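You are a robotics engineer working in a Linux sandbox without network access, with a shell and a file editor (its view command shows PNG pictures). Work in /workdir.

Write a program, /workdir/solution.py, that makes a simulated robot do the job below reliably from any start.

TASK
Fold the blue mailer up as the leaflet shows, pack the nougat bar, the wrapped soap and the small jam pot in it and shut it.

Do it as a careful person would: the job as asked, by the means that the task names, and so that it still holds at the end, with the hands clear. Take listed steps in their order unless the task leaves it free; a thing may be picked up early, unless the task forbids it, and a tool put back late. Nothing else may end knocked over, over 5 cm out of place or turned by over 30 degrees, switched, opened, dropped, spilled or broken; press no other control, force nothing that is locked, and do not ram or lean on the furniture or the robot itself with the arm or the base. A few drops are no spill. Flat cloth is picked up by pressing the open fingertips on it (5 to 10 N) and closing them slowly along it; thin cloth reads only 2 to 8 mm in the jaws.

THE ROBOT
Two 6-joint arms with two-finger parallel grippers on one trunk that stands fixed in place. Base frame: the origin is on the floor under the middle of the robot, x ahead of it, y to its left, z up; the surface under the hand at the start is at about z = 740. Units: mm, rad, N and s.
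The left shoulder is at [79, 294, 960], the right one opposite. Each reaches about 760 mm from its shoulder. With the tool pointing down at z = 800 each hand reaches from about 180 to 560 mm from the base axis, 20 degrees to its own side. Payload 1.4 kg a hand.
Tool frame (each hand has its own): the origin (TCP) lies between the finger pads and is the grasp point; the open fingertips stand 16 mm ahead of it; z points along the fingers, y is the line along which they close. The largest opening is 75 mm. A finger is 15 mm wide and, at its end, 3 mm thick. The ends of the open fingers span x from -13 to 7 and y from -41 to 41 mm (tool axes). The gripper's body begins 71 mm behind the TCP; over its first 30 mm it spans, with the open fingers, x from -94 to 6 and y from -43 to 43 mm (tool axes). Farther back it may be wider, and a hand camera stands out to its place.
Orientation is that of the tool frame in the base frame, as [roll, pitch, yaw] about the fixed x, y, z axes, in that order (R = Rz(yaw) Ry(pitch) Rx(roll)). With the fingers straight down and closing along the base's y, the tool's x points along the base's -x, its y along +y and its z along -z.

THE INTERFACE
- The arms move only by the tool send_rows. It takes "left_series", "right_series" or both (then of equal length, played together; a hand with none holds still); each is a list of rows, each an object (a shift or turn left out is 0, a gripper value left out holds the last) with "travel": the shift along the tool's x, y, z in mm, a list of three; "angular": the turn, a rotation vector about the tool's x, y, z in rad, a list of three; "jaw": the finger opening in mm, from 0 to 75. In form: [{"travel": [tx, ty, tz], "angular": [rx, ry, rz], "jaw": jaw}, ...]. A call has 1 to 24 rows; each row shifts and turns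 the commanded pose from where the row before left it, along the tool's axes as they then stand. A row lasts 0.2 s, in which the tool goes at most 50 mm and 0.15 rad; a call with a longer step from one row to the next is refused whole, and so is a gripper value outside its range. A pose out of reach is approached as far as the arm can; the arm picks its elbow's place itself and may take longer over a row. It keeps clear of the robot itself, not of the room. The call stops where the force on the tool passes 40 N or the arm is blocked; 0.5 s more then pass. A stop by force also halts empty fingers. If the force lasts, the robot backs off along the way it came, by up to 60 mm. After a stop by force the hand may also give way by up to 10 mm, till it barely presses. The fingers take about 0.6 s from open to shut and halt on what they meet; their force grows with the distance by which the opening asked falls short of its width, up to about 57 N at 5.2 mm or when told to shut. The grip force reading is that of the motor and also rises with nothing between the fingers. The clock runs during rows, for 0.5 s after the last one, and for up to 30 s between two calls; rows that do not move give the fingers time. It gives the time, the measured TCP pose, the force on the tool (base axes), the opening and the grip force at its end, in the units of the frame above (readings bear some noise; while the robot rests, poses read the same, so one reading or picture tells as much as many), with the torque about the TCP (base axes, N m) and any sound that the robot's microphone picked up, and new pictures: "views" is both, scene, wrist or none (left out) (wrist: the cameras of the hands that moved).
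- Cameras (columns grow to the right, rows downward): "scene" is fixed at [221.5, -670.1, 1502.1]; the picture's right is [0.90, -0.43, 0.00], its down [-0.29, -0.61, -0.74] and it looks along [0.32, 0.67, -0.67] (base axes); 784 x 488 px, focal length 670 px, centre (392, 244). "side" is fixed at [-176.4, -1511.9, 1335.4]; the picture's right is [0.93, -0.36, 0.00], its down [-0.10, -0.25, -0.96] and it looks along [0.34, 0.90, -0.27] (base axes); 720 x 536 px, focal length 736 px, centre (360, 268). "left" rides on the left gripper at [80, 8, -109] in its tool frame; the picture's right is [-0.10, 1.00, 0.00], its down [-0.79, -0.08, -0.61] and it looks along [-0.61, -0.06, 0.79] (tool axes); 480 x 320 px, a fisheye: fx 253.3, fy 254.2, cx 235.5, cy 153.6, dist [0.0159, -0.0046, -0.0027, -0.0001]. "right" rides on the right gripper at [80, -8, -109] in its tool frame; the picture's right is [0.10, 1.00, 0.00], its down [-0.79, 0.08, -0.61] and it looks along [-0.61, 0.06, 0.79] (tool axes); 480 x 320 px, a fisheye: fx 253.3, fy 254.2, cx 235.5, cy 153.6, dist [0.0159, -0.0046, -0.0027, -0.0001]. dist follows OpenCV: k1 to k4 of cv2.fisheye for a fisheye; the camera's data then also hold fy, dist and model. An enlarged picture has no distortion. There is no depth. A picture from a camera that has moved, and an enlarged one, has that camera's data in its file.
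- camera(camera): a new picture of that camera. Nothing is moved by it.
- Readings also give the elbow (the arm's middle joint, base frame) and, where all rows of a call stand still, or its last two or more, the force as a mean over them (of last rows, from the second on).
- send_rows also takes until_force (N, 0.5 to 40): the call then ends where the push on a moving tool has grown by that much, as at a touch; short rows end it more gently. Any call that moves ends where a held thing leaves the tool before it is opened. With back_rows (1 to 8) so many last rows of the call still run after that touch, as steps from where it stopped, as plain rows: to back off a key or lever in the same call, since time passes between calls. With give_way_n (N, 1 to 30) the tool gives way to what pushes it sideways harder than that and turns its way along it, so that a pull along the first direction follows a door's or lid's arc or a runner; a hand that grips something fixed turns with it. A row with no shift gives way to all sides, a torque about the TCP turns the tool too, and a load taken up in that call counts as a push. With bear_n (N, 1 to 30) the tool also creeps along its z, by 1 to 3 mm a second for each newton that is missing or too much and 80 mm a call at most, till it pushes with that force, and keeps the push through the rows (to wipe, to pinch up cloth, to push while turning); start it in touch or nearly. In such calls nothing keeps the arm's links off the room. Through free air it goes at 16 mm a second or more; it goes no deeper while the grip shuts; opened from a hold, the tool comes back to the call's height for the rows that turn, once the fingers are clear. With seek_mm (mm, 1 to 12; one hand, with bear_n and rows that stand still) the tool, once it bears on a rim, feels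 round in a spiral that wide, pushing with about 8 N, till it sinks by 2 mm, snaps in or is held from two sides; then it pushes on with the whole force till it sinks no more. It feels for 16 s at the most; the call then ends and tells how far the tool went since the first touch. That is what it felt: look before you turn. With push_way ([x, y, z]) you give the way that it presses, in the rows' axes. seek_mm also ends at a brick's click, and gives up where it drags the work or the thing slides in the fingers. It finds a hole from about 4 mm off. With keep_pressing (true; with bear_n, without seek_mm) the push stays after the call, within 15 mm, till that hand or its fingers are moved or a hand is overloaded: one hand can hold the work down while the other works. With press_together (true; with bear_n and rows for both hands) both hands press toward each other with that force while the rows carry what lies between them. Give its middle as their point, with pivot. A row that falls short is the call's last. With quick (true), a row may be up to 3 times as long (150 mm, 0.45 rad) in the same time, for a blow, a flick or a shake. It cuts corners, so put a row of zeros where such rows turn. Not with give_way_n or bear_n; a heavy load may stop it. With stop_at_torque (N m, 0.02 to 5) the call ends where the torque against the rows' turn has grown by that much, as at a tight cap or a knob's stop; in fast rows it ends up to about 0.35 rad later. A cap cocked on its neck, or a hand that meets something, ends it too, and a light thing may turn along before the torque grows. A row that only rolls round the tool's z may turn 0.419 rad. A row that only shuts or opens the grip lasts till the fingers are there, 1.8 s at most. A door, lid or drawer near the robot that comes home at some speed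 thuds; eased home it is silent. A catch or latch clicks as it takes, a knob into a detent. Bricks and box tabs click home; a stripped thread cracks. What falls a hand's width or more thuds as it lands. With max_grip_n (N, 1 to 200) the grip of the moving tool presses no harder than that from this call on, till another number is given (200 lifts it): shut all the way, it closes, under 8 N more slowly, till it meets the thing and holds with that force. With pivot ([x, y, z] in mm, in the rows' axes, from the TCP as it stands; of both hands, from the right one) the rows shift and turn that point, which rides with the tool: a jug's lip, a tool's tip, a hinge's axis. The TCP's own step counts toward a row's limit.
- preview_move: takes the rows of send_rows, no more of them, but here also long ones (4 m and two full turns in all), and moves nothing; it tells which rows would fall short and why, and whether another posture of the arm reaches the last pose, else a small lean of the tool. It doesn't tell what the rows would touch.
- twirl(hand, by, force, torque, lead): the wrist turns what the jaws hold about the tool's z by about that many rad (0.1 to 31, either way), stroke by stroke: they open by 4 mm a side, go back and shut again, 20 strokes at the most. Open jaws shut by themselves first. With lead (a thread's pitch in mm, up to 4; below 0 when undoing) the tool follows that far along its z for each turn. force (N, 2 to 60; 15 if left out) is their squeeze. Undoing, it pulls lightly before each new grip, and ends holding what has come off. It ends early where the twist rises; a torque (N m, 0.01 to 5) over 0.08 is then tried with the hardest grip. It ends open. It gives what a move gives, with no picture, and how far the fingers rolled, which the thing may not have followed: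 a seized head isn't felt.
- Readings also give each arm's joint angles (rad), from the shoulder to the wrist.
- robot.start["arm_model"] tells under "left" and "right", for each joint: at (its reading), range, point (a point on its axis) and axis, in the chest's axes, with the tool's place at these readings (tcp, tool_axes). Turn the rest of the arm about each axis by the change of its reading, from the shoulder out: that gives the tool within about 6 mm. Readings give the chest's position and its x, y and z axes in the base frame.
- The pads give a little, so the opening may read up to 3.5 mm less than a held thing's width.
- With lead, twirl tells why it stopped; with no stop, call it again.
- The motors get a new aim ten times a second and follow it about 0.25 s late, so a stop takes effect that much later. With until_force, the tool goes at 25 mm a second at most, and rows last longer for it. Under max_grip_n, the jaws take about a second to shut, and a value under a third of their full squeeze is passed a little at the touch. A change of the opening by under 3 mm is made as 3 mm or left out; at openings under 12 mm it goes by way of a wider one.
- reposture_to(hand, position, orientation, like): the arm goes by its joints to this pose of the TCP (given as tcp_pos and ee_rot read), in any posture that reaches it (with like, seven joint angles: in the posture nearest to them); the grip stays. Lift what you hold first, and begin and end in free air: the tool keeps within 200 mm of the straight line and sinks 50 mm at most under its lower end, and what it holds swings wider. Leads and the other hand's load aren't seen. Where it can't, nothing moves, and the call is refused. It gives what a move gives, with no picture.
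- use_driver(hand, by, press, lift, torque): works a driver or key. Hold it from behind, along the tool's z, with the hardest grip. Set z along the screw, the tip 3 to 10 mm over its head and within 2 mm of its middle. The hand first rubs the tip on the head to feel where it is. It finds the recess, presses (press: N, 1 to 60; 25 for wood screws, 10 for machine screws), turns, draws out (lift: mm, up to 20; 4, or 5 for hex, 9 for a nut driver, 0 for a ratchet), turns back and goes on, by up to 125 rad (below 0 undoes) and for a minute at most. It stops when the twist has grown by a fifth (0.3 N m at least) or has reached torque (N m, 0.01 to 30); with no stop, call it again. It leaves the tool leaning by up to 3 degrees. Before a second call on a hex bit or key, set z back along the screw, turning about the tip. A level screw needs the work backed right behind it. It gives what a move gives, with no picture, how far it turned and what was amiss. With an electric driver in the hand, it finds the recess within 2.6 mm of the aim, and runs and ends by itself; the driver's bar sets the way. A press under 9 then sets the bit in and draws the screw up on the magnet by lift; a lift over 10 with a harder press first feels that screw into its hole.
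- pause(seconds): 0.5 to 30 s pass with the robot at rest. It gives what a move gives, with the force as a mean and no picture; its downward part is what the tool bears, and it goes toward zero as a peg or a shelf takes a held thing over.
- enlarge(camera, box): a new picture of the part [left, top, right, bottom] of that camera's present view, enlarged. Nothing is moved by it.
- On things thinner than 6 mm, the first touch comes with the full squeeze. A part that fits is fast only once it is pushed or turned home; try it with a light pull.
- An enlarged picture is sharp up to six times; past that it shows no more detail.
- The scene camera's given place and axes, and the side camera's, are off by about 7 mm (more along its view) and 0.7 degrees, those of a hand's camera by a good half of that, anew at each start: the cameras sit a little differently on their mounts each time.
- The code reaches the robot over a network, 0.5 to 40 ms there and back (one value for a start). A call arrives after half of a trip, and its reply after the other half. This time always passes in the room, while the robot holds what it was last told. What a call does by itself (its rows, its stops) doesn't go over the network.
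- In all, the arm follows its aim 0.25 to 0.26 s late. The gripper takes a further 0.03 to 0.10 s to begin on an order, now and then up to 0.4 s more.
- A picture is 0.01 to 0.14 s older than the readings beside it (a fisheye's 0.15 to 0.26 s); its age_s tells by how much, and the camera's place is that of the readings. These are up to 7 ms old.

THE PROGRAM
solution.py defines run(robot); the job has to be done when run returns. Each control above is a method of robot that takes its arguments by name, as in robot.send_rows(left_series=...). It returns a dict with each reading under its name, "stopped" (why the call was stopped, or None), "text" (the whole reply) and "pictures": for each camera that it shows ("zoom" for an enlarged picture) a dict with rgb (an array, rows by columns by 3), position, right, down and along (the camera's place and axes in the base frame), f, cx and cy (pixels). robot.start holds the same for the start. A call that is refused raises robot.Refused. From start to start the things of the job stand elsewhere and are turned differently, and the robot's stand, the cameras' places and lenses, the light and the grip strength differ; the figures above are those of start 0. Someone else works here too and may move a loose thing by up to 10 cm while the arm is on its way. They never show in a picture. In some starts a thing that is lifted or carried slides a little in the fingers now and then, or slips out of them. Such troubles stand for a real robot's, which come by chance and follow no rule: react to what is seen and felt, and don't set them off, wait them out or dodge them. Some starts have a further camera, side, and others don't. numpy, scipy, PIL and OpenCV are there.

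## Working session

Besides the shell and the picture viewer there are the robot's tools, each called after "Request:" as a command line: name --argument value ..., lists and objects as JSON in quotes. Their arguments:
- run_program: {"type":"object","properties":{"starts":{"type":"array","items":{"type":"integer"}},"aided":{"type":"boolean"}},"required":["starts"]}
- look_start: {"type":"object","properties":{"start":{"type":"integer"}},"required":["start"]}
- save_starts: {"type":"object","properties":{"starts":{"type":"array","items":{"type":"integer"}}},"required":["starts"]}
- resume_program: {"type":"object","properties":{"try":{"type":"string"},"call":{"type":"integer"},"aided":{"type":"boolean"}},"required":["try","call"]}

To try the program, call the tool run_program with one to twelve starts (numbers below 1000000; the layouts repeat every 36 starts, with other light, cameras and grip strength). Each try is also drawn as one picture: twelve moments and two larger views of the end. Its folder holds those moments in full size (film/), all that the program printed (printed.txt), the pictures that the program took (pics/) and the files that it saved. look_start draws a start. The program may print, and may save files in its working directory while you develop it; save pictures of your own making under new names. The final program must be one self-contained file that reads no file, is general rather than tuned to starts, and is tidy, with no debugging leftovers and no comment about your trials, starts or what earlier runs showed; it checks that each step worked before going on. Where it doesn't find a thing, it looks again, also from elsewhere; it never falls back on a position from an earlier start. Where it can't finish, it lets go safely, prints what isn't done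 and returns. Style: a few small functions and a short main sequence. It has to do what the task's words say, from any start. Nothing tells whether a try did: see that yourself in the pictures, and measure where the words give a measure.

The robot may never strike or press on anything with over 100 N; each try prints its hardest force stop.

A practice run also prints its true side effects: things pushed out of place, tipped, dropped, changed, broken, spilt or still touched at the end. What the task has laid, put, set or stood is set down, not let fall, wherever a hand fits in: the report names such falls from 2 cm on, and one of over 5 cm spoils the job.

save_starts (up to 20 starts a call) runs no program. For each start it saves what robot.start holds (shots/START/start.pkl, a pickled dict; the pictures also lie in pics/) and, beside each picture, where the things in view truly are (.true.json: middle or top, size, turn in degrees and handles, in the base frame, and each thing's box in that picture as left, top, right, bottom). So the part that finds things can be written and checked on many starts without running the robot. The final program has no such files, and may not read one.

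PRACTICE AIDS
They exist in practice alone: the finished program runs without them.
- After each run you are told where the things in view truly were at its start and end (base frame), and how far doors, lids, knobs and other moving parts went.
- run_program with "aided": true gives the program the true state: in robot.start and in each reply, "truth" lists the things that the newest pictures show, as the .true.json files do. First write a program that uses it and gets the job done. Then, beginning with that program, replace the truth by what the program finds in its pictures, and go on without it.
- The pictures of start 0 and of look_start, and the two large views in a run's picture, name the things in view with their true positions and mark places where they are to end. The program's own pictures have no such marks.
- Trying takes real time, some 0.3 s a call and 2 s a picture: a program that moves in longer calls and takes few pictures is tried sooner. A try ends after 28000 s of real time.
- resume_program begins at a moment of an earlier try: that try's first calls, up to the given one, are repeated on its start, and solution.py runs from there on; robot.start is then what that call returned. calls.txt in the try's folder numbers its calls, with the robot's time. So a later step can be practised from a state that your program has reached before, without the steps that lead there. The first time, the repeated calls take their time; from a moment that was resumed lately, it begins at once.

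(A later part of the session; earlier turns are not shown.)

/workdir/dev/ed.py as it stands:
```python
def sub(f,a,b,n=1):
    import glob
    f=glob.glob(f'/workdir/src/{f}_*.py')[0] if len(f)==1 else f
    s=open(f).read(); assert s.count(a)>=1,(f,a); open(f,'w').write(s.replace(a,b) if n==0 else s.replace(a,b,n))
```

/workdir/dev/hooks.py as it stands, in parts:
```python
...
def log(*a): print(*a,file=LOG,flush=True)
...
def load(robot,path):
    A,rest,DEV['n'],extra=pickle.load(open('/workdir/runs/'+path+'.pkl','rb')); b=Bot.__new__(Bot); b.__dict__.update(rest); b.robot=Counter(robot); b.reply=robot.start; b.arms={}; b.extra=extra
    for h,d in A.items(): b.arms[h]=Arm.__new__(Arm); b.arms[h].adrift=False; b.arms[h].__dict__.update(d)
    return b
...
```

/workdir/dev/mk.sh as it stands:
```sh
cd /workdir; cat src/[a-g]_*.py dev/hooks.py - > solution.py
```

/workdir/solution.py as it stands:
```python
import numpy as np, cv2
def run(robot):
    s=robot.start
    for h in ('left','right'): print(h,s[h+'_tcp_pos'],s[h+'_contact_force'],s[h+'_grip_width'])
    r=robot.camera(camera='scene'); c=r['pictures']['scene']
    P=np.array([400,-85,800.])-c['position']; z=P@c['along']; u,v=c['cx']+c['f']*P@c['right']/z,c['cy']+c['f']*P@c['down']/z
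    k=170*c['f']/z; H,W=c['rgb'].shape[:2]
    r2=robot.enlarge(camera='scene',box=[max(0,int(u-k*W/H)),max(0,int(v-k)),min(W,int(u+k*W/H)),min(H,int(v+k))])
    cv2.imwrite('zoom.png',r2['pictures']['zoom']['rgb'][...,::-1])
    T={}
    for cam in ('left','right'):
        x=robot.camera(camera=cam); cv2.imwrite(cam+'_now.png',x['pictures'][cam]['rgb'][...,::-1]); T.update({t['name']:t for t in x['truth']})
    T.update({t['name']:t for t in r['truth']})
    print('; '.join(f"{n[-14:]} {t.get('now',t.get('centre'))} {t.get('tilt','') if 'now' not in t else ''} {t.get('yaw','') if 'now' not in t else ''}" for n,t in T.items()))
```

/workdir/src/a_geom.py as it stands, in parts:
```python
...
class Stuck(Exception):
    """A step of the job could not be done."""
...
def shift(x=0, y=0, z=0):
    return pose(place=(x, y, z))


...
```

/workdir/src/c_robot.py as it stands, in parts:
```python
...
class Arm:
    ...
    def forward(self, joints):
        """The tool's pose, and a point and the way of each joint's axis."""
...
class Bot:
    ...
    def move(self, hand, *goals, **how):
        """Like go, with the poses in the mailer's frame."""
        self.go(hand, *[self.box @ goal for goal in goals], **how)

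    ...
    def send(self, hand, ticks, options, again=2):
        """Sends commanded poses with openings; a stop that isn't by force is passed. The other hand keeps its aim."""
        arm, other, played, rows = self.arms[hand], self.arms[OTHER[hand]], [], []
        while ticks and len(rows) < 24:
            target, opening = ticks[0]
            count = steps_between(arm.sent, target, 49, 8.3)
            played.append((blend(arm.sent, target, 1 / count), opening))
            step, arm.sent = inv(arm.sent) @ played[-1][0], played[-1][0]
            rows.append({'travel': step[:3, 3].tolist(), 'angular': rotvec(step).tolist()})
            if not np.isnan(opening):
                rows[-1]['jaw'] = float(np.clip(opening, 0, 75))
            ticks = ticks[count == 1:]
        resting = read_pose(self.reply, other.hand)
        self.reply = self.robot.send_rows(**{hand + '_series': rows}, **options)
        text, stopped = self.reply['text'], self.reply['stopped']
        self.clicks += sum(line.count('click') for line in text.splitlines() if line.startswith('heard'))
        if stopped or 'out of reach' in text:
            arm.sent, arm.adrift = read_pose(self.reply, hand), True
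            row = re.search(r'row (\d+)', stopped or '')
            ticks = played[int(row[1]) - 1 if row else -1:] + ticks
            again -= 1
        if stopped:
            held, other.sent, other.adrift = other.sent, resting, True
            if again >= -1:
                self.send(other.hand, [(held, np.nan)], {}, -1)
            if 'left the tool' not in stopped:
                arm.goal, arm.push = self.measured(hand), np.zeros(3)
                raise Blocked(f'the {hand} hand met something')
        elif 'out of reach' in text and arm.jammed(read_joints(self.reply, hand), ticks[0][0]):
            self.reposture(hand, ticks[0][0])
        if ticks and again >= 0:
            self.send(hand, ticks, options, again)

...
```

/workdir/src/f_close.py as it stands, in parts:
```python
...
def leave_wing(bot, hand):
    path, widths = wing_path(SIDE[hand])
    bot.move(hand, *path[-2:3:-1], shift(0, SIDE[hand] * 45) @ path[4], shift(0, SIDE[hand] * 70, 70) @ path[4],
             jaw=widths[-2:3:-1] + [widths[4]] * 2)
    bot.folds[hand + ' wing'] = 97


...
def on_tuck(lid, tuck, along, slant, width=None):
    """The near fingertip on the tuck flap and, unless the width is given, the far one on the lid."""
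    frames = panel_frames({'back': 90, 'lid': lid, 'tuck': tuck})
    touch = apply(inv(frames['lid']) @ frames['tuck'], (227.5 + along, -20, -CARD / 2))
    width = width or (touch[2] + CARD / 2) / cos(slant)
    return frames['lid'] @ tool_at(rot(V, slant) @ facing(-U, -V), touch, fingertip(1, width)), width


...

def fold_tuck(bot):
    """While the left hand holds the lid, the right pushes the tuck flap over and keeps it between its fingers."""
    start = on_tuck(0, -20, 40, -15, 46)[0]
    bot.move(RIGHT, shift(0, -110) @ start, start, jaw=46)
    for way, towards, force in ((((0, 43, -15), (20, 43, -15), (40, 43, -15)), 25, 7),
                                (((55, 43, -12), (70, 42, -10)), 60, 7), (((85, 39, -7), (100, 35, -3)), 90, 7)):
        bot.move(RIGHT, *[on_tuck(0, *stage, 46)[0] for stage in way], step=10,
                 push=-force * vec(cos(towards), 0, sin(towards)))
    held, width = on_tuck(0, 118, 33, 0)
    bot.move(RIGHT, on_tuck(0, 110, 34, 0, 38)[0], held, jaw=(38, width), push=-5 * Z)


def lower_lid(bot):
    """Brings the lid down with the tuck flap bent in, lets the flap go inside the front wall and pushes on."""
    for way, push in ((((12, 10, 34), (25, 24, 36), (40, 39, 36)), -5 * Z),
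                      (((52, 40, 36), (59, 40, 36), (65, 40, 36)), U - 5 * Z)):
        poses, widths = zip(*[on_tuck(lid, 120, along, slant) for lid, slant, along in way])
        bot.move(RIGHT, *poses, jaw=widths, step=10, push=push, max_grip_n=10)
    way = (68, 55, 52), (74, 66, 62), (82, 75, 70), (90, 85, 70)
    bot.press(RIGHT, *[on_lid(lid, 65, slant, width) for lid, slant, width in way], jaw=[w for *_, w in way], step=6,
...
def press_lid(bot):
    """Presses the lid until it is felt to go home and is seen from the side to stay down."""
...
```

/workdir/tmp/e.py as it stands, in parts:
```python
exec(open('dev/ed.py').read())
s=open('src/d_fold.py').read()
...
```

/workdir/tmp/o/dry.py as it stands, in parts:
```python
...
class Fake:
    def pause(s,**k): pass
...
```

Request:
resume_program --try "121_start406" --call 355 --aided true

```text
start 406: the program ran to its end; ended at 597 s after 4 calls; force stops 0; side effects: gift mailer lid is still touched; gift mailer flap is still touched; gift mailer left dust is still touched; picture: runs/125_start406/film.png
truly, at the start (base frame, mm): blue mailer middle [474.0, -308.0, 741.0], turned -117.0 degrees; nougat bar middle [711.0, -30.0, 748.0], turned 100.0 degrees; blue mailer inside top [478.0, -310.0, 743.0], turned -117.0 degrees; wrapped soap middle [497.0, 14.0, 750.0], turned 66.0 degrees; small jam pot middle [417.0, -14.0, 755.0], turned -51.0 degrees; blue mailer front wall middle [397.0, -269.0, 741.0], turned to 0.0 degrees (shut 90.0, open 0.0); blue mailer right front ear middle [346.0, -373.0, 741.0], turned to -0.0 degrees (shut 90.0, open 0.0); blue mailer left front ear middle [449.0, -167.0, 741.0], turned to -0.0 degrees (shut 90.0, open 0.0); blue mailer right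 outer wall middle [418.0, -419.0, 741.0], turned to -0.0 degrees (shut 90.0, open 0.0); blue mailer right wall top middle [403.0, -449.0, 741.0], turned to 0.0 degrees (shut 90.0, open 0.0); blue mailer left outer wall middle [530.0, -198.0, 741.0], turned to -0.0 degrees (shut 90.0, open 0.0); blue mailer right inner wall middle [388.0, -479.0, 741.0], turned to 0.0 degrees (shut 90.0, open 0.0); blue mailer left wall top middle [545.0, -168.0, 741.0], turned to 0.0 degrees (shut 90.0, open 0.0); blue mailer back wall middle [552.0, -348.0, 741.0], turned to -0.0 degrees (shut 90.0, open 0.0); blue mailer right back ear middle [499.0, -450.0, 741.0], turned to 0.0 degrees (shut 90.0, open 0.0); blue mailer left inner wall middle [560.0, -138.0, 741.0], turned to 0.0 degrees (shut 90.0, open 0.0)
truly, at the end (base frame, mm): blue mailer middle [393.0, -81.0, 741.0], turned -92.0 degrees; nougat bar middle [395.0, -81.0, 751.0], turned 177.0 degrees; blue mailer inside top [397.0, -81.0, 743.0], turned -92.0 degrees; wrapped soap middle [398.0, -36.0, 753.0], turned 175.0 degrees; small jam pot middle [386.0, -130.0, 758.0], turned 17.0 degrees; blue mailer left lid wing middle [440.0, -23.0, 857.0], turned to 172.0 degrees (shut 90.0, open 0.0); blue mailer tuck flap middle [419.0, -82.0, 934.0], turned to 26.6 degrees (shut 90.0, open 0.0); blue mailer lid middle [441.0, -83.0, 857.0], turned to 6.0 degrees (shut 90.0, open 0.0); blue mailer left wall top middle [396.0, 9.0, 803.0], turned to 80.3 degrees (shut 90.0, open 0.0); blue mailer left inner wall middle [395.0, 5.0, 774.0], turned to 99.0 degrees (shut 90.0, open 0.0); blue mailer left outer wall middle [396.0, 12.0, 772.0], turned to 89.6 degrees (shut 90.0, open 0.0); blue mailer back wall middle [449.0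, -83.0, 772.0], turned to 91.3 degrees (shut 90.0, open 0.0); blue mailer left front ear middle [364.0, 10.0, 771.0], turned to 89.5 degrees (shut 90.0, open 0.0); blue mailer right lid wing middle [416.0, -163.0, 855.0], turned to 93.0 degrees (shut 90.0, open 0.0); blue mailer front wall middle [336.0, -80.0, 772.0], turned to 89.4 degrees (shut 90.0, open 0.0); blue mailer right wall top middle [390.0, -172.0, 803.0], turned to 81.1 degrees (shut 90.0, open 0.0)
truly, parts that move: blue mailer front wall turns from 90 (shut) to 0 (open) degrees: 0 at the start, 0 to 89.4 on the way, 89.4 at the end; blue mailer right front ear turns from 90 (shut) to 0 (open) degrees: -0 at the start, -0 to -0 on the way, -0 at the end; blue mailer left front ear turns from 90 (shut) to 0 (open) degrees: -0 at the start, -0 to 89.5 on the way, 89.5 at the end; blue mailer right outer wall turns from 90 (shut) to 0 (open) degrees: -0 at the start, -0 to -0 on the way, -0 at the end; blue mailer right wall top turns from 90 (shut) to 0 (open) degrees: 0 at the start, 0 to 81.1 on the way, 81.1 at the end; blue mailer left outer wall turns from 90 (shut) to 0 (open) degrees: -0 at the start, -0 to 89.6 on the way, 89.6 at the end; blue mailer right inner wall turns from 90 (shut) to 0 (open) degrees: 0 at the start, 0 to 0 on the way, 0 at the end; blue mailer left wall top turns from 90 (shut) to 0 (open) degrees: 0 at the start, 0 to 80.3 on the way, 80.3 at the end
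left [450.7, -32.3, 835.9] [-3.5, 2.5, 8.8] 8.7
right [447.2, -116.0, 943.2] [3.8, -1.7, 10.8] 44.9
blue mailer [393.0, -81.0, 741.0] 0 -92.0; nougat bar [395.0, -81.0, 751.0] 0 177.0;  mailer inside None  -92.0; wrapped soap [398.0, -36.0, 753.0] 0 175.0; small jam pot [386.0, -130.0, 758.0] 0 17.0;  left lid wing 172.0  ; iler tuck flap 27.0  ; lue mailer lid 6.0  ;  left wall top 80.3  ; eft inner wall 99.0  ; eft outer wall 89.6  ; iler back wall 91.3  ; left front ear 89.5  ; right lid wing 93.0  ; ler front wall 89.4  ; right wall top 81.1
```

```bash
cd /workdir && python3 - <<'E'
import cv2,numpy as np
g=lambda p:np.uint8(255*(p/255)**.75)
cv2.imwrite('tmp/a.png',g(np.hstack([cv2.resize(cv2.imread(f'runs/{n}_start406/right_now.png')[:260,150:420],None,fx=2,fy=2,interpolation=cv2.INTER_CUBIC) for n in (124,125,122)])))
E
sh dev/mk.sh <<'E'
run=whole
E
```

```text
(no output)
```

View /workdir/tmp/a.png

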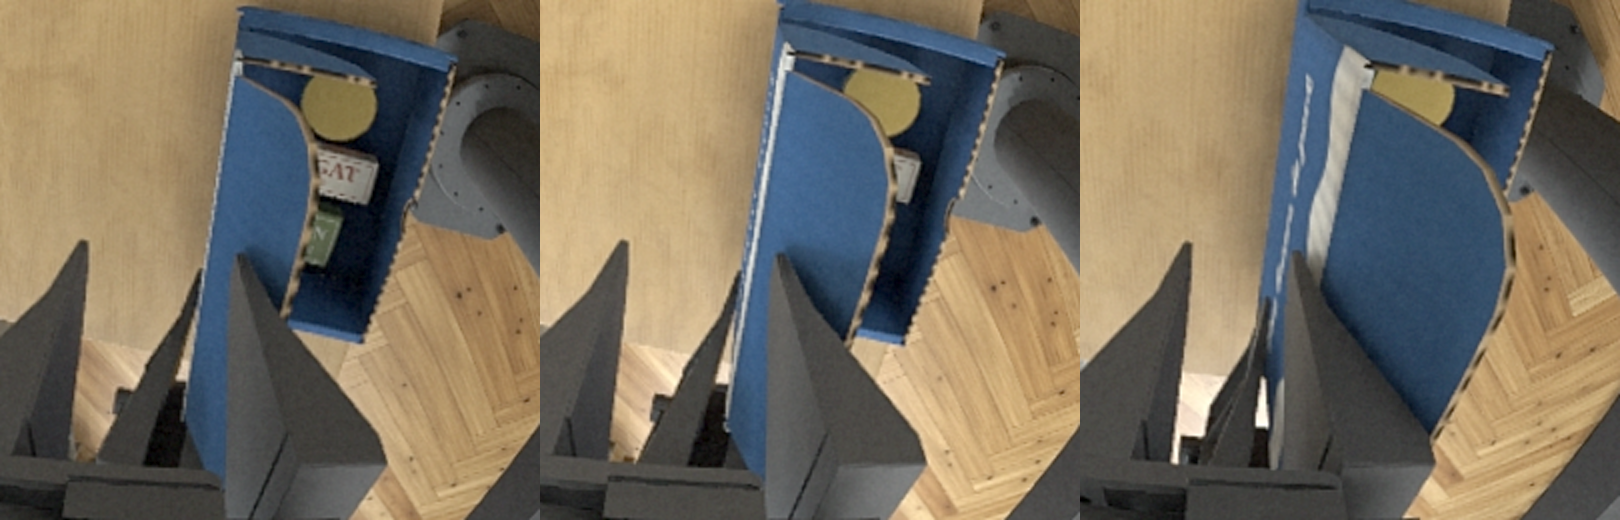

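Request:
run_program --starts '[406]' --aided true

```text
start 406: the program ran to its end; ended at 40 s after 38 calls; force stops 0; side effects: none; picture: runs/126_start406/film.png
truly, at the start (base frame, mm): blue mailer middle [474.0, -308.0, 741.0], turned -117.0 degrees; nougat bar middle [711.0, -30.0, 748.0], turned 100.0 degrees; blue mailer inside top [478.0, -310.0, 743.0], turned -117.0 degrees; wrapped soap middle [497.0, 14.0, 750.0], turned 66.0 degrees; small jam pot middle [417.0, -14.0, 755.0], turned -51.0 degrees; blue mailer front wall middle [397.0, -269.0, 741.0], turned to 0.0 degrees (shut 90.0, open 0.0); blue mailer right front ear middle [346.0, -373.0, 741.0], turned to -0.0 degrees (shut 90.0, open 0.0); blue mailer left front ear middle [449.0, -167.0, 741.0], turned to -0.0 degrees (shut 90.0, open 0.0); blue mailer right outer wall middle [418.0, -419.0, 741.0], turned to -0.0 degrees (shut 90.0, open 0.0); blue mailer right wall top middle [403.0, -449.0, 741.0], turned to 0.0 degrees (shut 90.0, open 0.0); blue mailer left outer wall middle [530.0, -198.0, 741.0], turned to -0.0 degrees (shut 90.0, open 0.0); blue mailer right inner wall middle [388.0, -479.0, 741.0], turned to 0.0 degrees (shut 90.0, open 0.0); blue mailer left wall top middle [545.0, -168.0, 741.0], turned to 0.0 degrees (shut 90.0, open 0.0); blue mailer back wall middle [552.0, -348.0, 741.0], turned to -0.0 degrees (shut 90.0, open 0.0); blue mailer right back ear middle [499.0, -450.0, 741.0], turned to 0.0 degrees (shut 90.0, open 0.0); blue mailer left inner wall middle [560.0, -138.0, 741.0], turned to 0.0 degrees (shut 90.0, open 0.0)
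truly, at the end (base frame, mm): blue mailer middle [474.0, -308.0, 741.0], turned -117.0 degrees; nougat bar middle [711.0, -30.0, 748.0], turned 100.0 degrees; blue mailer inside top [478.0, -310.0, 743.0], turned -117.0 degrees; wrapped soap middle [497.0, 14.0, 750.0], turned 66.0 degrees; small jam pot middle [417.0, -14.0, 755.0], turned -51.0 degrees; blue mailer right front ear middle [346.0, -373.0, 741.0], turned to -0.0 degrees (shut 90.0, open 0.0); blue mailer right wall top middle [403.0, -449.0, 741.0], turned to 0.0 degrees (shut 90.0, open 0.0); blue mailer right inner wall middle [388.0, -479.0, 741.0], turned to 0.0 degrees (shut 90.0, open 0.0); blue mailer right outer wall middle [418.0, -419.0, 741.0], turned to -0.0 degrees (shut 90.0, open 0.0); blue mailer front wall middle [397.0, -269.0, 741.0], turned to 0.0 degrees (shut 90.0, open 0.0); blue mailer right back ear middle [499.0, -450.0, 741.0], turned to 0.0 degrees (shut 90.0, open 0.0); blue mailer back wall middle [552.0, -348.0, 741.0], turned to -0.0 degrees (shut 90.0, open 0.0); blue mailer left front ear middle [449.0, -167.0, 741.0], turned to -0.0 degrees (shut 90.0, open 0.0); blue mailer right lid wing middle [582.0, -480.0, 741.0], turned to 0.0 degrees (shut 90.0, open 0.0); blue mailer left outer wall middle [530.0, -198.0, 741.0], turned to -0.0 degrees (shut 90.0, open 0.0); blue mailer lid middle [628.0, -386.0, 741.0], turned to -0.0 degrees (shut 90.0, open 0.0)
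truly, parts that move: blue mailer front wall turns from 90 (shut) to 0 (open) degrees: 0 at the start, 0 to 0 on the way, 0 at the end; blue mailer right front ear turns from 90 (shut) to 0 (open) degrees: -0 at the start, -0 to -0 on the way, -0 at the end; blue mailer left front ear turns from 90 (shut) to 0 (open) degrees: -0 at the start, -0 to -0 on the way, -0 at the end; blue mailer right outer wall turns from 90 (shut) to 0 (open) degrees: -0 at the start, -0 to -0 on the way, -0 at the end; blue mailer right wall top turns from 90 (shut) to 0 (open) degrees: 0 at the start, 0 to 0 on the way, 0 at the end; blue mailer left outer wall turns from 90 (shut) to 0 (open) degrees: -0 at the start, -0 to -0 on the way, -0 at the end; blue mailer right inner wall turns from 90 (shut) to 0 (open) degrees: 0 at the start, 0 to 0 on the way, 0 at the end; blue mailer left wall top turns from 90 (shut) to 0 (open) degrees: 0 at the start, 0 to 0 on the way, 0 at the end
Stopped: the right hand met something. Not done: finding the mailer, folding it, packing the goods, shutting the lid
```

```bash
cd /workdir && cut -c1-260 runs/126_start406/log.txt | tail -32; cat runs/126_start406/calls.txt | tr '\n' ';' | sed 's/send_rows/R/g'; head -40 runs/121_start406/calls.txt | tr '\n' ';' | sed 's/send_rows/R/g'
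```

```text
  cal 2 0.9
5 l 4 calibrate to -497,548,209 e -0,-0,-0 F 3,2,2 w 75.0 g0 |  [474,-308,0] y-27 t0
6 r 6 survey_blank to -2,47,155 e -3,-1,2 F -4,-2,0 w 75.0 g0 |  [474,-308,0] y-27 t0
  cal 3 1.4
9 r 10 survey_blank to 27,29,106 e 1,0,1 F 3,2,0 w 75.0 g0 |  [474,-308,0] y-27 t0
  cal 4 1.5
12 r 13 survey_blank to -30,33,117 e 1,0,1 F 3,2,-0 w 75.0 g0 |  [474,-308,0] y-27 t0
  cal 5 1.6
15 r 17 survey_blank to -22,58,79 e -0,1,1 F -4,-5,1 w 75.0 g0 |  [474,-308,0] y-27 t0
  cal 6 2.0
18 r 21 survey_blank to -11,18,116 e 0,0,-0 F -2,0,-2 w 75.0 g0 |  [474,-308,0] y-27 t0
  cal 7 2.2
21 r 24 survey_blank to 2,88,96 e -1,0,3 F 0,0,1 w 75.0 g0 |  [474,-308,0] y-27 t0
  cal 8 2.2
24 r 28 survey_blank to 21,63,64 e -3,-2,-1 F 7,4,-1 w 75.0 g0 |  [474,-308,0] y-27 t0
  cal 9 20.2
  cal 8 2.2
   TEXT 27 stopped in row 3 (right hand): the arm was blocked; the commanded pose is now the measured one
28 r 32 measure_tips to -25,-42,51 e 0,0,0 F -5,-3,1 w 75.0 g0 |  [474,-308,0] y-27 t0
END bar[711,-30,8]y100t0 soap[497,14,10]y66t0 pot[417,-14,15]y-51t0
   SNAP 1  [474,-308,0] y-27 t0
   SNAP 2  [474,-308,0] y-27 t0
33 l 34 let_go to -506,538,288 e 1,-0,-0 F -2,-3,-3 w 75.0 g0 |  [474,-308,0] y-27 t0
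34 r 35 let_go to -26,-43,131 e -2,-1,-3 F -4,-2,-2 w 75.0 g0 |  [474,-308,0] y-27 t0
35 l 36 let_go to -520,565,288 e 0,-0,0 F -0,-2,-1 w 75.0 g0 |  [474,-308,0] y-27 t0
36 l 37 let_go to -502,543,209 e 1,1,1 F 2,2,2 w 75.0 g0 |  [474,-308,0] y-27 t0
37 r 38 let_go to -13,-70,153 e -2,-0,-2 F 6,3,-0 w 75.0 g0 |  [474,-308,0] y-27 t0
38 r 40 let_go to -142,-172,209 e -0,-1,-0 F -0,0,-2 w 75.0 g0 |  [474,-308,0] y-27 t0
1 1.1 s pause;2 1.2 s camera;3 2.4 s pause;4 2.4 s camera;5 4.0 s R;6 5.7 s R;7 6.8 s pause;8 6.8 s camera;9 9.8 s R;10 10.8 s pause;11 10.9 s camera;12 12.7 s R;13 13.7 s pause;14 13.7 s camera;15 16.8 s R;16 17.9 s pause;17 17.9 s camera;18 20.7 s R;19 21.8 s pause;20 21.8 s camera;21 23.9 s R;22 24.9 s pause;23 25.0 s camera;24 28.1 s R;25 29.1 s pause;26 29.1 s camera;27 31.2 s R;28 31.9 s R;29 32.0 s camera;30 32.0 s enlarge;31 32.1 s camera;32 32.1 s enlarge;33 33.7 s R;34 35.3 s R;35 36.0 s R;36 37.2 s R;37 38.2 s R;38 39.7 s R;1 1.1 s pause;2 1.2 s camera;3 2.4 s pause;4 2.4 s camera;5 4.0 s R;6 5.7 s R;7 6.8 s pause;8 6.8 s camera;9 10.0 s R;10 11.1 s pause;11 11.1 s camera;12 12.9 s R;13 14.0 s pause;14 14.0 s camera;15 17.1 s R;16 18.1 s pause;17 18.1 s camera;18 21.2 s R;19 22.2 s pause;20 22.2 s camera;21 24.3 s R;22 25.4 s pause;23 25.4 s camera;24 28.5 s R;25 29.5 s pause;26 29.6 s camera;27 31.2 s R;28 32.2 s pause;29 32.2 s enlarge;30 33.0 s R;31 34.0 s pause;32 34.1 s enlarge;33 34.9 s R;34 35.9 s pause;35 35.9 s enlarge;36 37.9 s R;37 41.9 s R;38 43.0 s pause;39 43.0 s camera;40 46.3 s R;
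```

```bash
cd /workdir && grep -l "arm was blocked" runs/*/log.txt | wc -l; grep -H -A2 "arm was blocked" runs/*/log.txt | grep -v -E "runs/0[0-5]" | cut -c1-190 | tail -24; cat > solution.py <<'E'
def run(robot):
    s=robot.start
    print(s['text'][:900]); print(s['right_joint angles'], s['right_elbow'])
    r=robot.pause(seconds=1); print(r['right_joint angles'], r['right_tcp_pos'], r['right_contact_force'])
E
```

```text
1
runs/126_start406/log.txt:   TEXT 27 stopped in row 3 (right hand): the arm was blocked; the commanded pose is now the measured one
runs/126_start406/log.txt-28 r 32 measure_tips to -25,-42,51 e 0,0,0 F -5,-3,1 w 75.0 g0 |  [474,-308,0] y-27 t0
runs/126_start406/log.txt-END bar[711,-30,8]y100t0 soap[497,14,10]y66t0 pot[417,-14,15]y-51t0
```

Request:
resume_program --try "126_start406" --call 27

```text
start 406: the program ran to its end; ended at 33 s after 1 calls; force stops 0; side effects: none; picture: runs/127_start406/film.png
truly, at the start (base frame, mm): blue mailer middle [474.0, -308.0, 741.0], turned -117.0 degrees; nougat bar middle [711.0, -30.0, 748.0], turned 100.0 degrees; blue mailer inside top [478.0, -310.0, 743.0], turned -117.0 degrees; wrapped soap middle [497.0, 14.0, 750.0], turned 66.0 degrees; small jam pot middle [417.0, -14.0, 755.0], turned -51.0 degrees; blue mailer front wall middle [397.0, -269.0, 741.0], turned to 0.0 degrees (shut 90.0, open 0.0); blue mailer right front ear middle [346.0, -373.0, 741.0], turned to -0.0 degrees (shut 90.0, open 0.0); blue mailer left front ear middle [449.0, -167.0, 741.0], turned to -0.0 degrees (shut 90.0, open 0.0); blue mailer right outer wall middle [418.0, -419.0, 741.0], turned to -0.0 degrees (shut 90.0, open 0.0); blue mailer right wall top middle [403.0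, -449.0, 741.0], turned to 0.0 degrees (shut 90.0, open 0.0); blue mailer left outer wall middle [530.0, -198.0, 741.0], turned to -0.0 degrees (shut 90.0, open 0.0); blue mailer right inner wall middle [388.0, -479.0, 741.0], turned to 0.0 degrees (shut 90.0, open 0.0); blue mailer left wall top middle [545.0, -168.0, 741.0], turned to 0.0 degrees (shut 90.0, open 0.0); blue mailer back wall middle [552.0, -348.0, 741.0], turned to -0.0 degrees (shut 90.0, open 0.0); blue mailer right back ear middle [499.0, -450.0, 741.0], turned to 0.0 degrees (shut 90.0, open 0.0); blue mailer left inner wall middle [560.0, -138.0, 741.0], turned to 0.0 degrees (shut 90.0, open 0.0)
truly, at the end (base frame, mm): blue mailer middle [474.0, -308.0, 741.0], turned -117.0 degrees; nougat bar middle [711.0, -30.0, 748.0], turned 100.0 degrees; blue mailer inside top [478.0, -310.0, 743.0], turned -117.0 degrees; wrapped soap middle [497.0, 14.0, 750.0], turned 66.0 degrees; small jam pot middle [417.0, -14.0, 755.0], turned -51.0 degrees; blue mailer front wall middle [397.0, -269.0, 741.0], turned to 0.0 degrees (shut 90.0, open 0.0); blue mailer right front ear middle [346.0, -373.0, 741.0], turned to -0.0 degrees (shut 90.0, open 0.0); blue mailer right outer wall middle [418.0, -419.0, 741.0], turned to -0.0 degrees (shut 90.0, open 0.0); blue mailer right wall top middle [403.0, -449.0, 741.0], turned to 0.0 degrees (shut 90.0, open 0.0); blue mailer right inner wall middle [388.0, -479.0, 741.0], turned to 0.0 degrees (shut 90.0, open 0.0); blue mailer right back ear middle [499.0, -450.0, 741.0], turned to 0.0 degrees (shut 90.0, open 0.0); blue mailer back wall middle [552.0, -348.0, 741.0], turned to -0.0 degrees (shut 90.0, open 0.0); blue mailer left front ear middle [449.0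, -167.0, 741.0], turned to -0.0 degrees (shut 90.0, open 0.0); blue mailer left outer wall middle [530.0, -198.0, 741.0], turned to -0.0 degrees (shut 90.0, open 0.0); blue mailer left wall top middle [545.0, -168.0, 741.0], turned to 0.0 degrees (shut 90.0, open 0.0); blue mailer left back ear middle [602.0, -244.0, 741.0], turned to 0.0 degrees (shut 90.0, open 0.0)
truly, parts that move: blue mailer front wall turns from 90 (shut) to 0 (open) degrees: 0 at the start, 0 to 0 on the way, 0 at the end; blue mailer right front ear turns from 90 (shut) to 0 (open) degrees: -0 at the start, -0 to -0 on the way, -0 at the end; blue mailer left front ear turns from 90 (shut) to 0 (open) degrees: -0 at the start, -0 to -0 on the way, -0 at the end; blue mailer right outer wall turns from 90 (shut) to 0 (open) degrees: -0 at the start, -0 to -0 on the way, -0 at the end; blue mailer right wall top turns from 90 (shut) to 0 (open) degrees: 0 at the start, 0 to 0 on the way, 0 at the end; blue mailer left outer wall turns from 90 (shut) to 0 (open) degrees: -0 at the start, -0 to -0 on the way, -0 at the end; blue mailer right inner wall turns from 90 (shut) to 0 (open) degrees: 0 at the start, 0 to 0 on the way, 0 at the end; blue mailer left wall top turns from 90 (shut) to 0 (open) degrees: 0 at the start, 0 to 0 on the way, 0 at the end
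clock: 31.2
left_tcp_pos: [268.8, 403.9, 974.8]
left_ee_rot: [3.077, 0.153, -2.938]
left_contact_force: [2.1, -0.4, 0.6]
left_wrist_torque: [0.02, 0.02, 0.01]
left_grip_width: 75.0
left_gripper_force: 0.0
left_joint angles: [-0.401, -0.138, 0.0, 1.96, 1.155, 1.604, -0.195]
left_elbow: [45.0, 293.9, 1222.0]
right_tcp_pos: [441.4, -335.0, 803.4]
right_ee_rot: [-3.129, -0.08, 2.998]
right_contact_force: [-6.1, 0.3, 1.1]
right_wrist_torque: [0.0, -0.03, 0.0]
right_grip_width: 75.0
right_gripper_force: 0.1
right_joint angles: [-0.093, 0.827, 0.0, 1.389, 1.005, 1.58, 0.049]
right_elbow: [273.1, -319.9, 1139.1]
right joints allow a turn about the tool's z of: [2.094, -2.094]
chest position: [0.0, -0.1, 960.0]
chest axes: [[1.0, 0.0, 0.0], [0.0, 1.0, 0.0], [0.0, 0.0, 1.0]]
stops so far: 1
stopped in row 3 (right hand): the arm was blocked; the commanded pose is now the measured one
[-0.093, 0.827, 0.0, 1.389, 1.005, 1.58, 0.049] [273.1, -319.9, 1139.1]
[-0.093, 0.833, 0.0, 1.389, 1.019, 1.58, 0.049] [437.1, -334.5, 802.4] [-6.2, 0.3, 0.7]
```

```bash
cd /workdir && grep -h -o "stopped in row [0-9]* ([a-z]* hand): [^;]*" runs/*/log.txt | sed 's/[0-9.]\+/N/g; s/left hand\|right hand/H/' | sort | uniq -c; python3 - <<'E'
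exec(open('dev/ed.py').read())
sub('c','''        """Sends commanded poses with openings; a stop that isn't by force is passed. The other hand keeps its aim."""
''','''        """Sends commanded poses with openings. The other hand keeps its aim.

        A stop by force ends the move; it goes on after a thing has left the fingers, and once after the arm stalled.
        """
''')
sub('c','''            if 'left the tool' not in stopped:
''','''            if not ('left the tool' in stopped or 'was blocked' in stopped and again > 0):
''')
sub('f','''def fold_tuck(bot):
    """While the left hand holds the lid, the right pushes the tuck flap over and keeps it between its fingers."""
    start = on_tuck(0, -20, 40, -15, 46)[0]
    bot.move(RIGHT, shift(0, -110) @ start, start, jaw=46)
    for way, towards, force in ((((0, 43, -15), (20, 43, -15), (40, 43, -15)), 25, 7),
                                (((55, 43, -12), (70, 42, -10)), 60, 7), (((85, 39, -7), (100, 35, -3)), 90, 7)):
        bot.move(RIGHT, *[on_tuck(0, *stage, 46)[0] for stage in way], step=10,
                 push=-force * vec(cos(towards), 0, sin(towards)))
    held, width = on_tuck(0, 118, 33, 0)
    bot.move(RIGHT, on_tuck(0, 110, 34, 0, 38)[0], held, jaw=(38, width), push=-5 * Z)
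''','''def fold_tuck(bot):
    """While the left hand holds the lid, the right pushes the tuck flap over and keeps it between its fingers.

    If the lid gives way, the finger may slide down behind it; it then tries again farther forward.
    """
    start, (held, width) = on_tuck(0, -20, 40, -15, 46)[0], on_tuck(0, 118, 33, 0)
    approach = shift(0, -110) @ start
    for give in 0, 8, 12:
        bot.move(RIGHT, approach, start, jaw=46)
        for way, towards in ((((0, 43, -15), (20, 43, -15), (40, 43, -15)), 25), (((55, 43, -12), (70, 42, -10)), 60),
                             (((85, 39, -7), (100, 35, -3)), 90)):
            bot.move(RIGHT, *[on_tuck(give * cos(towards), *stage, 46)[0] for stage in way], step=10,
                     push=-7 * vec(cos(towards), 0, sin(towards)))
        bot.move(RIGHT, on_tuck(0, 110, 34, 0, 38)[0], held, jaw=(38, width), push=-5 * Z)
        if bot.lag(RIGHT) < 12:
            return
        approach = shift(20, 0, 60) @ held
    raise Stuck('the tuck flap was not folded')
''')
E
sh dev/mk.sh <<'E'
run=whole
E
```

```text
      1 stopped in row N (H): the arm was blocked
     69 stopped in row N (H): the force on the tool passed its limit at N N (the readings are from after the stop)
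    159 stopped in row N (H): the held thing left the tool
```

Request:
run_program --starts '[406]' --aided true

```text
start 406: the program ran to its end; ended at 610 s after 367 calls; force stops 0; side effects: none; picture: runs/128_start406/film.png
truly, at the start (base frame, mm): blue mailer middle [474.0, -308.0, 741.0], turned -117.0 degrees; nougat bar middle [711.0, -30.0, 748.0], turned 100.0 degrees; blue mailer inside top [478.0, -310.0, 743.0], turned -117.0 degrees; wrapped soap middle [497.0, 14.0, 750.0], turned 66.0 degrees; small jam pot middle [417.0, -14.0, 755.0], turned -51.0 degrees; blue mailer front wall middle [397.0, -269.0, 741.0], turned to 0.0 degrees (shut 90.0, open 0.0); blue mailer right front ear middle [346.0, -373.0, 741.0], turned to -0.0 degrees (shut 90.0, open 0.0); blue mailer left front ear middle [449.0, -167.0, 741.0], turned to -0.0 degrees (shut 90.0, open 0.0); blue mailer right outer wall middle [418.0, -419.0, 741.0], turned to -0.0 degrees (shut 90.0, open 0.0); blue mailer right wall top middle [403.0, -449.0, 741.0], turned to 0.0 degrees (shut 90.0, open 0.0); blue mailer left outer wall middle [530.0, -198.0, 741.0], turned to -0.0 degrees (shut 90.0, open 0.0); blue mailer right inner wall middle [388.0, -479.0, 741.0], turned to 0.0 degrees (shut 90.0, open 0.0); blue mailer left wall top middle [545.0, -168.0, 741.0], turned to 0.0 degrees (shut 90.0, open 0.0); blue mailer back wall middle [552.0, -348.0, 741.0], turned to -0.0 degrees (shut 90.0, open 0.0); blue mailer right back ear middle [499.0, -450.0, 741.0], turned to 0.0 degrees (shut 90.0, open 0.0); blue mailer left inner wall middle [560.0, -138.0, 741.0], turned to 0.0 degrees (shut 90.0, open 0.0)
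truly, at the end (base frame, mm): blue mailer middle [405.0, -81.0, 741.0], turned -90.0 degrees; blue mailer right wall top middle [405.0, -171.0, 803.0], turned to 81.3 degrees (shut 90.0, open 0.0); blue mailer right outer wall middle [405.0, -175.0, 772.0], turned to 89.6 degrees (shut 90.0, open 0.0); blue mailer right inner wall middle [405.0, -168.0, 774.0], turned to 98.0 degrees (shut 90.0, open 0.0); blue mailer right lid wing middle [405.0, -162.0, 778.0], turned to 94.1 degrees (shut 90.0, open 0.0); blue mailer front wall middle [348.0, -81.0, 772.0], turned to 89.2 degrees (shut 90.0, open 0.0); blue mailer tuck flap middle [351.0, -81.0, 771.0], turned to 88.4 degrees (shut 90.0, open 0.0); blue mailer lid middle [405.0, -81.0, 800.0], turned to 91.2 degrees (shut 90.0, open 0.0); blue mailer back wall middle [460.0, -81.0, 772.0], turned to 91.2 degrees (shut 90.0, open 0.0); blue mailer left wall top middle [404.0, 9.0, 803.0], turned to 79.7 degrees (shut 90.0, open 0.0); blue mailer left lid wing middle [405.0, -4.0, 778.0], turned to 103.3 degrees (shut 90.0, open 0.0)
truly, parts that move: blue mailer front wall turns from 90 (shut) to 0 (open) degrees: 0 at the start, 0 to 138.2 on the way, 89.2 at the end; blue mailer right front ear turns from 90 (shut) to 0 (open) degrees: -0 at the start, -2.7 to 172 on the way, 89.5 at the end; blue mailer left front ear turns from 90 (shut) to 0 (open) degrees: -0 at the start, -2.6 to 166 on the way, 89.5 at the end; blue mailer right outer wall turns from 90 (shut) to 0 (open) degrees: -0 at the start, -1.5 to 90.4 on the way, 89.6 at the end; blue mailer right wall top turns from 90 (shut) to 0 (open) degrees: 0 at the start, 0 to 98.2 on the way, 81.3 at the end; blue mailer left outer wall turns from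 90 (shut) to 0 (open) degrees: -0 at the start, -4.7 to 90.4 on the way, 89.6 at the end; blue mailer right inner wall turns from 90 (shut) to 0 (open) degrees: 0 at the start, 0 to 103.2 on the way, 98 at the end; blue mailer left wall top turns from 90 (shut) to 0 (open) degrees: 0 at the start, -1 to 80.2 on the way, 79.7 at the end
The mailer is folded, packed and shut.
```

```bash
cd /workdir; grep -E "TEXT.*stopped|FAIL|CRASH" runs/128_start406/log.txt | cut -c1-200; sed -n '/SAVED shut_mailer/,$p' runs/128_start406/log.txt | grep -E "SAVED|LOOK|fold_tuck|lower_lid|press_lid" | cut -c1-200
```

```text
   TEXT 203 stopped in row 6 (right hand): the held thing left the tool; the commanded pose is now the measured one
   TEXT 274 stopped in row 6 (left hand): the held thing left the tool; the commanded pose is now the measured one
SAVED shut_mailer at call 317
  LOOK 17 r shut_mailer n=192/308 d [ 1.  0.  5. -1. -1.  1.] box 411,-190,-37.9 l=3.8(-0.6) | 397,-186,0] y-39 t0
  LOOK 18 l squeeze_wing n=67/101 d [-1. -0. -2.  2. -9.  0.] box 412,-89,-0.5 l=3.8(-0.6) | 399,-80,0] y-1 t0
  LOOK 19 r squeeze_wing n=154/216 d [ 2. -0.  3.  3.  4.  1.] box 415,-85,0.2 l=4.4(-0.3) | 399,-82,0] y0 t0
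SAVED fold_tuck at call 344
345 r 577 fold_tuck to 94,-20,214 e -2,-1,-3 F 9,5,2 w 45.5 g0 | llw=172 lwt=80 liw=100 bw=90 fw=89 rlw=94 [400,-82,0] y1 t0
346 r 579 fold_tuck to 52,-20,211 e -7,-0,-6 F 1,-3,-1 w 45.1 g0 | llw=172 tf=29 l=6 lwt=80 liw=100 bw=91 rlw=94 fw=89 [400,-82,0] y-2 t0
347 r 581 fold_tuck to 40,-20,191 e -5,1,-3 F 2,1,6 w 45.2 g0 | llw=172 tf=57 l=6 lwt=80 liw=100 bw=91 rlw=94 fw=89 [399,-82,0] y-2 t0
348 r 582 fold_tuck to 45,-20,167 e -4,-0,-4 F -4,-2,5 w 45.5 g0 | llw=172 tf=101 lwt=80 liw=100 rlw=94 bw=91 fw=89 [399,-82,0] y-2 t0
349 r 583 fold_tuck to 42,-20,157 e -2,-0,-2 F -8,-4,2 w 30.5 g0 | llw=172 tf=121 lwt=80 rlw=94 liw=100 bw=91 rwt=81 [399,-82,0] y-2 t0
SAVED lower_lid at call 350
351 r 588 lower_lid to -6,-20,112 e -5,-0,0 F -1,1,7 w 41.2 g3 | tf=117 l=40 rlw=94 rwt=81 llw=121 fw=89 riw=98 bw=91 [399,-82,0] y0 t0
352 r 590 lower_lid to -22,-20,81 e -2,1,-3 F 0,1,4 w 43.0 g6 | tf=116 l=67 fw=90 rlw=94 rwt=81 riw=98 llw=114 bw=91 [404,-81,0] y0 t0
353 r 592 lower_lid to -43,-20,59 e 5,3,-3 F -1,-2,3 w 69.9 g1 | fw=89 rlw=94 rwt=81 riw=98 bw=91 llw=103 [405,-81,0] y0 t0
354 r 593 press_lid to -43,-20,59 e 5,3,-5 F -2,-2,10 w 69.9 g0 | fw=89 rlw=94 rwt=81 riw=98 bw=91 llw=103 [405,-81,0] y0 t0
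355 r 596 press_lid to 0,-150,135 e 0,-0,1 F -3,-1,-0 w 69.9 g0 | rwt=81 rlw=94 riw=98 lwt=80 liw=100 llw=103 [405,-81,0] y0 t0
  LOOK 20 r press_lid n=139/261 d [-0.  0.  5.  3.  1. -1.] box 418,-84,1.7 l=87.2(?) | 405,-81,0] y0 t0
```

```bash
cd /workdir && cat > tmp/t1.py <<'E'
def run(robot):
    b=load(robot,'128_start406/fold_tuck'); DEV['packing']=1
    try:
        box=b.box; b.box=box@shift(DU,0,DZ); fold_tuck(b); b.box=box
        leave_wing(b,LEFT); lower_lid(b); press_lid(b); print('shut')
    except Exception: log(traceback.format_exc())
E
(echo "DU,DZ=5,-3"; cat tmp/t1.py) | sh dev/mk.sh
```

```text
(no output)
```

Request:
resume_program --try "128_start406" --call 344 --aided true

```text
start 406: the program ran to its end; ended at 616 s after 27 calls; force stops 0; side effects: none; picture: runs/129_start406/film.png
truly, at the start (base frame, mm): blue mailer middle [474.0, -308.0, 741.0], turned -117.0 degrees; nougat bar middle [711.0, -30.0, 748.0], turned 100.0 degrees; blue mailer inside top [478.0, -310.0, 743.0], turned -117.0 degrees; wrapped soap middle [497.0, 14.0, 750.0], turned 66.0 degrees; small jam pot middle [417.0, -14.0, 755.0], turned -51.0 degrees; blue mailer front wall middle [397.0, -269.0, 741.0], turned to 0.0 degrees (shut 90.0, open 0.0); blue mailer right front ear middle [346.0, -373.0, 741.0], turned to -0.0 degrees (shut 90.0, open 0.0); blue mailer left front ear middle [449.0, -167.0, 741.0], turned to -0.0 degrees (shut 90.0, open 0.0); blue mailer right outer wall middle [418.0, -419.0, 741.0], turned to -0.0 degrees (shut 90.0, open 0.0); blue mailer right wall top middle [403.0, -449.0, 741.0], turned to 0.0 degrees (shut 90.0, open 0.0); blue mailer left outer wall middle [530.0, -198.0, 741.0],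 turned to -0.0 degrees (shut 90.0, open 0.0); blue mailer right inner wall middle [388.0, -479.0, 741.0], turned to 0.0 degrees (shut 90.0, open 0.0); blue mailer left wall top middle [545.0, -168.0, 741.0], turned to 0.0 degrees (shut 90.0, open 0.0); blue mailer back wall middle [552.0, -348.0, 741.0], turned to -0.0 degrees (shut 90.0, open 0.0); blue mailer right back ear middle [499.0, -450.0, 741.0], turned to 0.0 degrees (shut 90.0, open 0.0); blue mailer left inner wall middle [560.0, -138.0, 741.0], turned to 0.0 degrees (shut 90.0, open 0.0)
truly, at the end (base frame, mm): blue mailer middle [414.0, -87.0, 741.0], turned -91.0 degrees; nougat bar middle [415.0, -90.0, 751.0], turned 178.0 degrees; blue mailer inside top [418.0, -87.0, 743.0], turned -91.0 degrees; wrapped soap middle [422.0, -44.0, 753.0], turned 176.0 degrees; small jam pot middle [444.0, -139.0, 758.0], turned 21.0 degrees; blue mailer right lid wing middle [411.0, -168.0, 822.0], turned to 94.0 degrees (shut 90.0, open 0.0); blue mailer right wall top middle [412.0, -178.0, 803.0], turned to 81.3 degrees (shut 90.0, open 0.0); blue mailer right outer wall middle [412.0, -181.0, 772.0], turned to 89.6 degrees (shut 90.0, open 0.0); blue mailer right inner wall middle [412.0, -174.0, 774.0], turned to 97.9 degrees (shut 90.0, open 0.0); blue mailer right front ear middle [380.0, -177.0, 771.0], turned to 89.5 degrees (shut 90.0, open 0.0); blue mailer left lid wing middle [415.0, -11.0, 822.0], turned to 103.3 degrees (shut 90.0, open 0.0); blue mailer right back ear middle [443.0, -178.0, 770.0], turned to 89.5 degrees (shut 90.0, open 0.0); blue mailer left wall top middle [416.0, 3.0, 803.0], turned to 79.6 degrees (shut 90.0, open 0.0); blue mailer tuck flap middle [369.0, -86.0, 895.0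], turned to -9.7 degrees (shut 90.0, open 0.0); blue mailer lid middle [428.0, -88.0, 838.0], turned to 48.1 degrees (shut 90.0, open 0.0); blue mailer left outer wall middle [416.0, 6.0, 772.0], turned to 89.6 degrees (shut 90.0, open 0.0)
truly, parts that move: blue mailer front wall turns from 90 (shut) to 0 (open) degrees: 0 at the start, 0 to 138.2 on the way, 89.5 at the end; blue mailer right front ear turns from 90 (shut) to 0 (open) degrees: -0 at the start, -2.7 to 172 on the way, 89.5 at the end; blue mailer left front ear turns from 90 (shut) to 0 (open) degrees: -0 at the start, -2.6 to 166 on the way, 89.5 at the end; blue mailer right outer wall turns from 90 (shut) to 0 (open) degrees: -0 at the start, -1.5 to 90.4 on the way, 89.6 at the end; blue mailer right wall top turns from 90 (shut) to 0 (open) degrees: 0 at the start, 0 to 98.2 on the way, 81.3 at the end; blue mailer left outer wall turns from 90 (shut) to 0 (open) degrees: -0 at the start, -4.7 to 90.4 on the way, 89.6 at the end; blue mailer right inner wall turns from 90 (shut) to 0 (open) degrees: 0 at the start, 0 to 103.2 on the way, 97.9 at the end; blue mailer left wall top turns from 90 (shut) to 0 (open) degrees: 0 at the start, -1 to 80.2 on the way, 79.6 at the end
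shut
```

```bash
cd /workdir && sed -E 's/ (lwt|liw|rwt|riw|fw)=[0-9]+//g' runs/129_start406/log.txt | cut -c1-170
```

```text
SAVED fold_tuck at call 344
345 r 577 fold_tuck to 94,-20,214 e -2,-1,-4 F -4,-3,-3 w 45.5 g0 | llw=172 bw=90 rlw=94 [400,-82,0] y1 t0
346 r 579 fold_tuck to 52,-20,211 e -4,0,-5 F -2,-5,-2 w 45.1 g0 | llw=172 tf=19 l=7 bw=91 rlw=94 [399,-82,0] y-2 t0
347 r 580 fold_tuck to 40,-20,191 e 6,1,1 F 3,-1,8 w 44.9 g0 | llw=172 tf=20 l=7 bw=91 rlw=94 [398,-82,0] y-3 t0
348 r 582 fold_tuck to 45,-20,167 e 12,4,6 F 2,1,19 w 44.9 g0 | llw=172 tf=18 l=7 bw=91 rlw=94 [398,-82,0] y-3 t0
349 r 583 fold_tuck to 42,-20,157 e 13,6,-1 F 10,3,6 w 30.2 g0 | llw=172 tf=19 l=6 bw=91 rlw=94 [398,-82,0] y-3 t0
   TEXT 350 right hand out of reach, approached as far as the arm can: row 1 (row 1: joint 4 at its end (1 is at the shoulder); short by 26.0 mm and 0.017 rad)
   TEXT 351 right hand out of reach, approached as far as the arm can: row 2 (row 2: joint 4 at its end (1 is at the shoulder); short by 32.0 mm and 0.087 rad)
352 r 586 fold_tuck to 94,-20,214 e -8,-3,1 F 8,4,2 w 46.3 g0 | llw=172 tf=8 bw=91 rlw=94 [395,-84,1] y-1 t0
353 r 589 fold_tuck to 33,-20,209 e -29,-5,-10 F -0,-1,-3 w 46.3 g0 | llw=172 tf=39 bw=91 rlw=94 [393,-85,0] y-1 t0
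354 r 590 fold_tuck to 31,-20,189 e -24,-1,-5 F 1,1,4 w 46.3 g1 | llw=172 tf=40 bw=91 rlw=94 [393,-85,0] y-1 t0
355 r 591 fold_tuck to 45,-20,167 e -12,2,-6 F -4,-2,0 w 46.3 g0 | llw=172 tf=35 rlw=94 bw=91 [393,-85,0] y-1 t0
356 r 593 fold_tuck to 42,-20,157 e -12,0,-2 F 2,2,2 w 31.4 g0 | llw=172 tf=32 rlw=94 bw=91 [393,-85,0] y-1 t0
   TEXT 357 right hand out of reach, approached as far as the arm can: row 1 (row 1: joint 4 at its end (1 is at the shoulder); short by 26.0 mm and 0.017 rad)
358 r 595 fold_tuck to 94,-20,214 e -10,-0,1 F 5,4,4 w 46.3 g1 | llw=172 tf=-10 bw=90 rlw=94 [400,-87,0] y4 t0
359 r 597 fold_tuck to 24,-20,207 e -11,-4,-10 F 3,-4,-3 w 46.5 g1 | llw=172 tf=33 bw=91 rlw=94 [395,-86,0] y1 t0
360 r 599 fold_tuck to 27,-20,188 e -11,1,-7 F 1,-0,2 w 46.3 g1 | llw=172 tf=19 bw=91 rlw=94 [395,-86,0] y1 t0
361 r 600 fold_tuck to 45,-20,167 e -0,4,-5 F -2,-1,3 w 46.3 g0 | llw=172 tf=14 bw=91 rlw=94 [395,-86,0] y1 t0
362 r 601 fold_tuck to 42,-20,157 e 0,2,-4 F 0,-0,1 w 31.4 g0 | llw=172 tf=14 rlw=94 bw=91 [395,-86,0] y1 t0
363 l 604 leave_wing to 45,157,166 e -1,1,-2 F -1,-1,-3 w 57.7 g0 | tf=14 rlw=94 llw=104 bw=90 [399,-87,0] y-2 t0
SAVED lower_lid at call 363
364 r 606 lower_lid to -6,-20,112 e 22,-2,18 F 1,-0,32 w 42.0 g0 | tf=14 l=10 rlw=94 llw=103 bw=90 [399,-87,1] y-2 t0
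365 r 608 lower_lid to -22,-20,81 e 7,2,1 F 2,1,4 w 42.7 g2 | tf=-15 l=64 rlw=94 llw=103 bw=91 [416,-87,0] y-2 t0
366 r 610 lower_lid to -43,-20,59 e 11,1,-1 F -3,-2,5 w 70.4 g2 | tf=-47 l=86 rlw=94 llw=103 bw=91 [415,-87,0] y-2 t0
367 r 611 press_lid to -43,-20,59 e 10,1,-4 F 2,0,10 w 70.4 g2 | tf=-50 rlw=94 llw=103 bw=91 [415,-87,0] y-2 t0
368 r 614 press_lid to 0,-150,135 e 1,-2,1 F -3,-1,-2 w 69.9 g0 | rlw=94 llw=103 tf=-10 l=48 [414,-87,0] y-1 t0
  LOOK 1 r press_lid n=88/265 d [-1.  0.  0. 12. -5. -1.] box 427,-89,0.2 l=88.7(48.1) | 414,-87,0] y-1 t0
```

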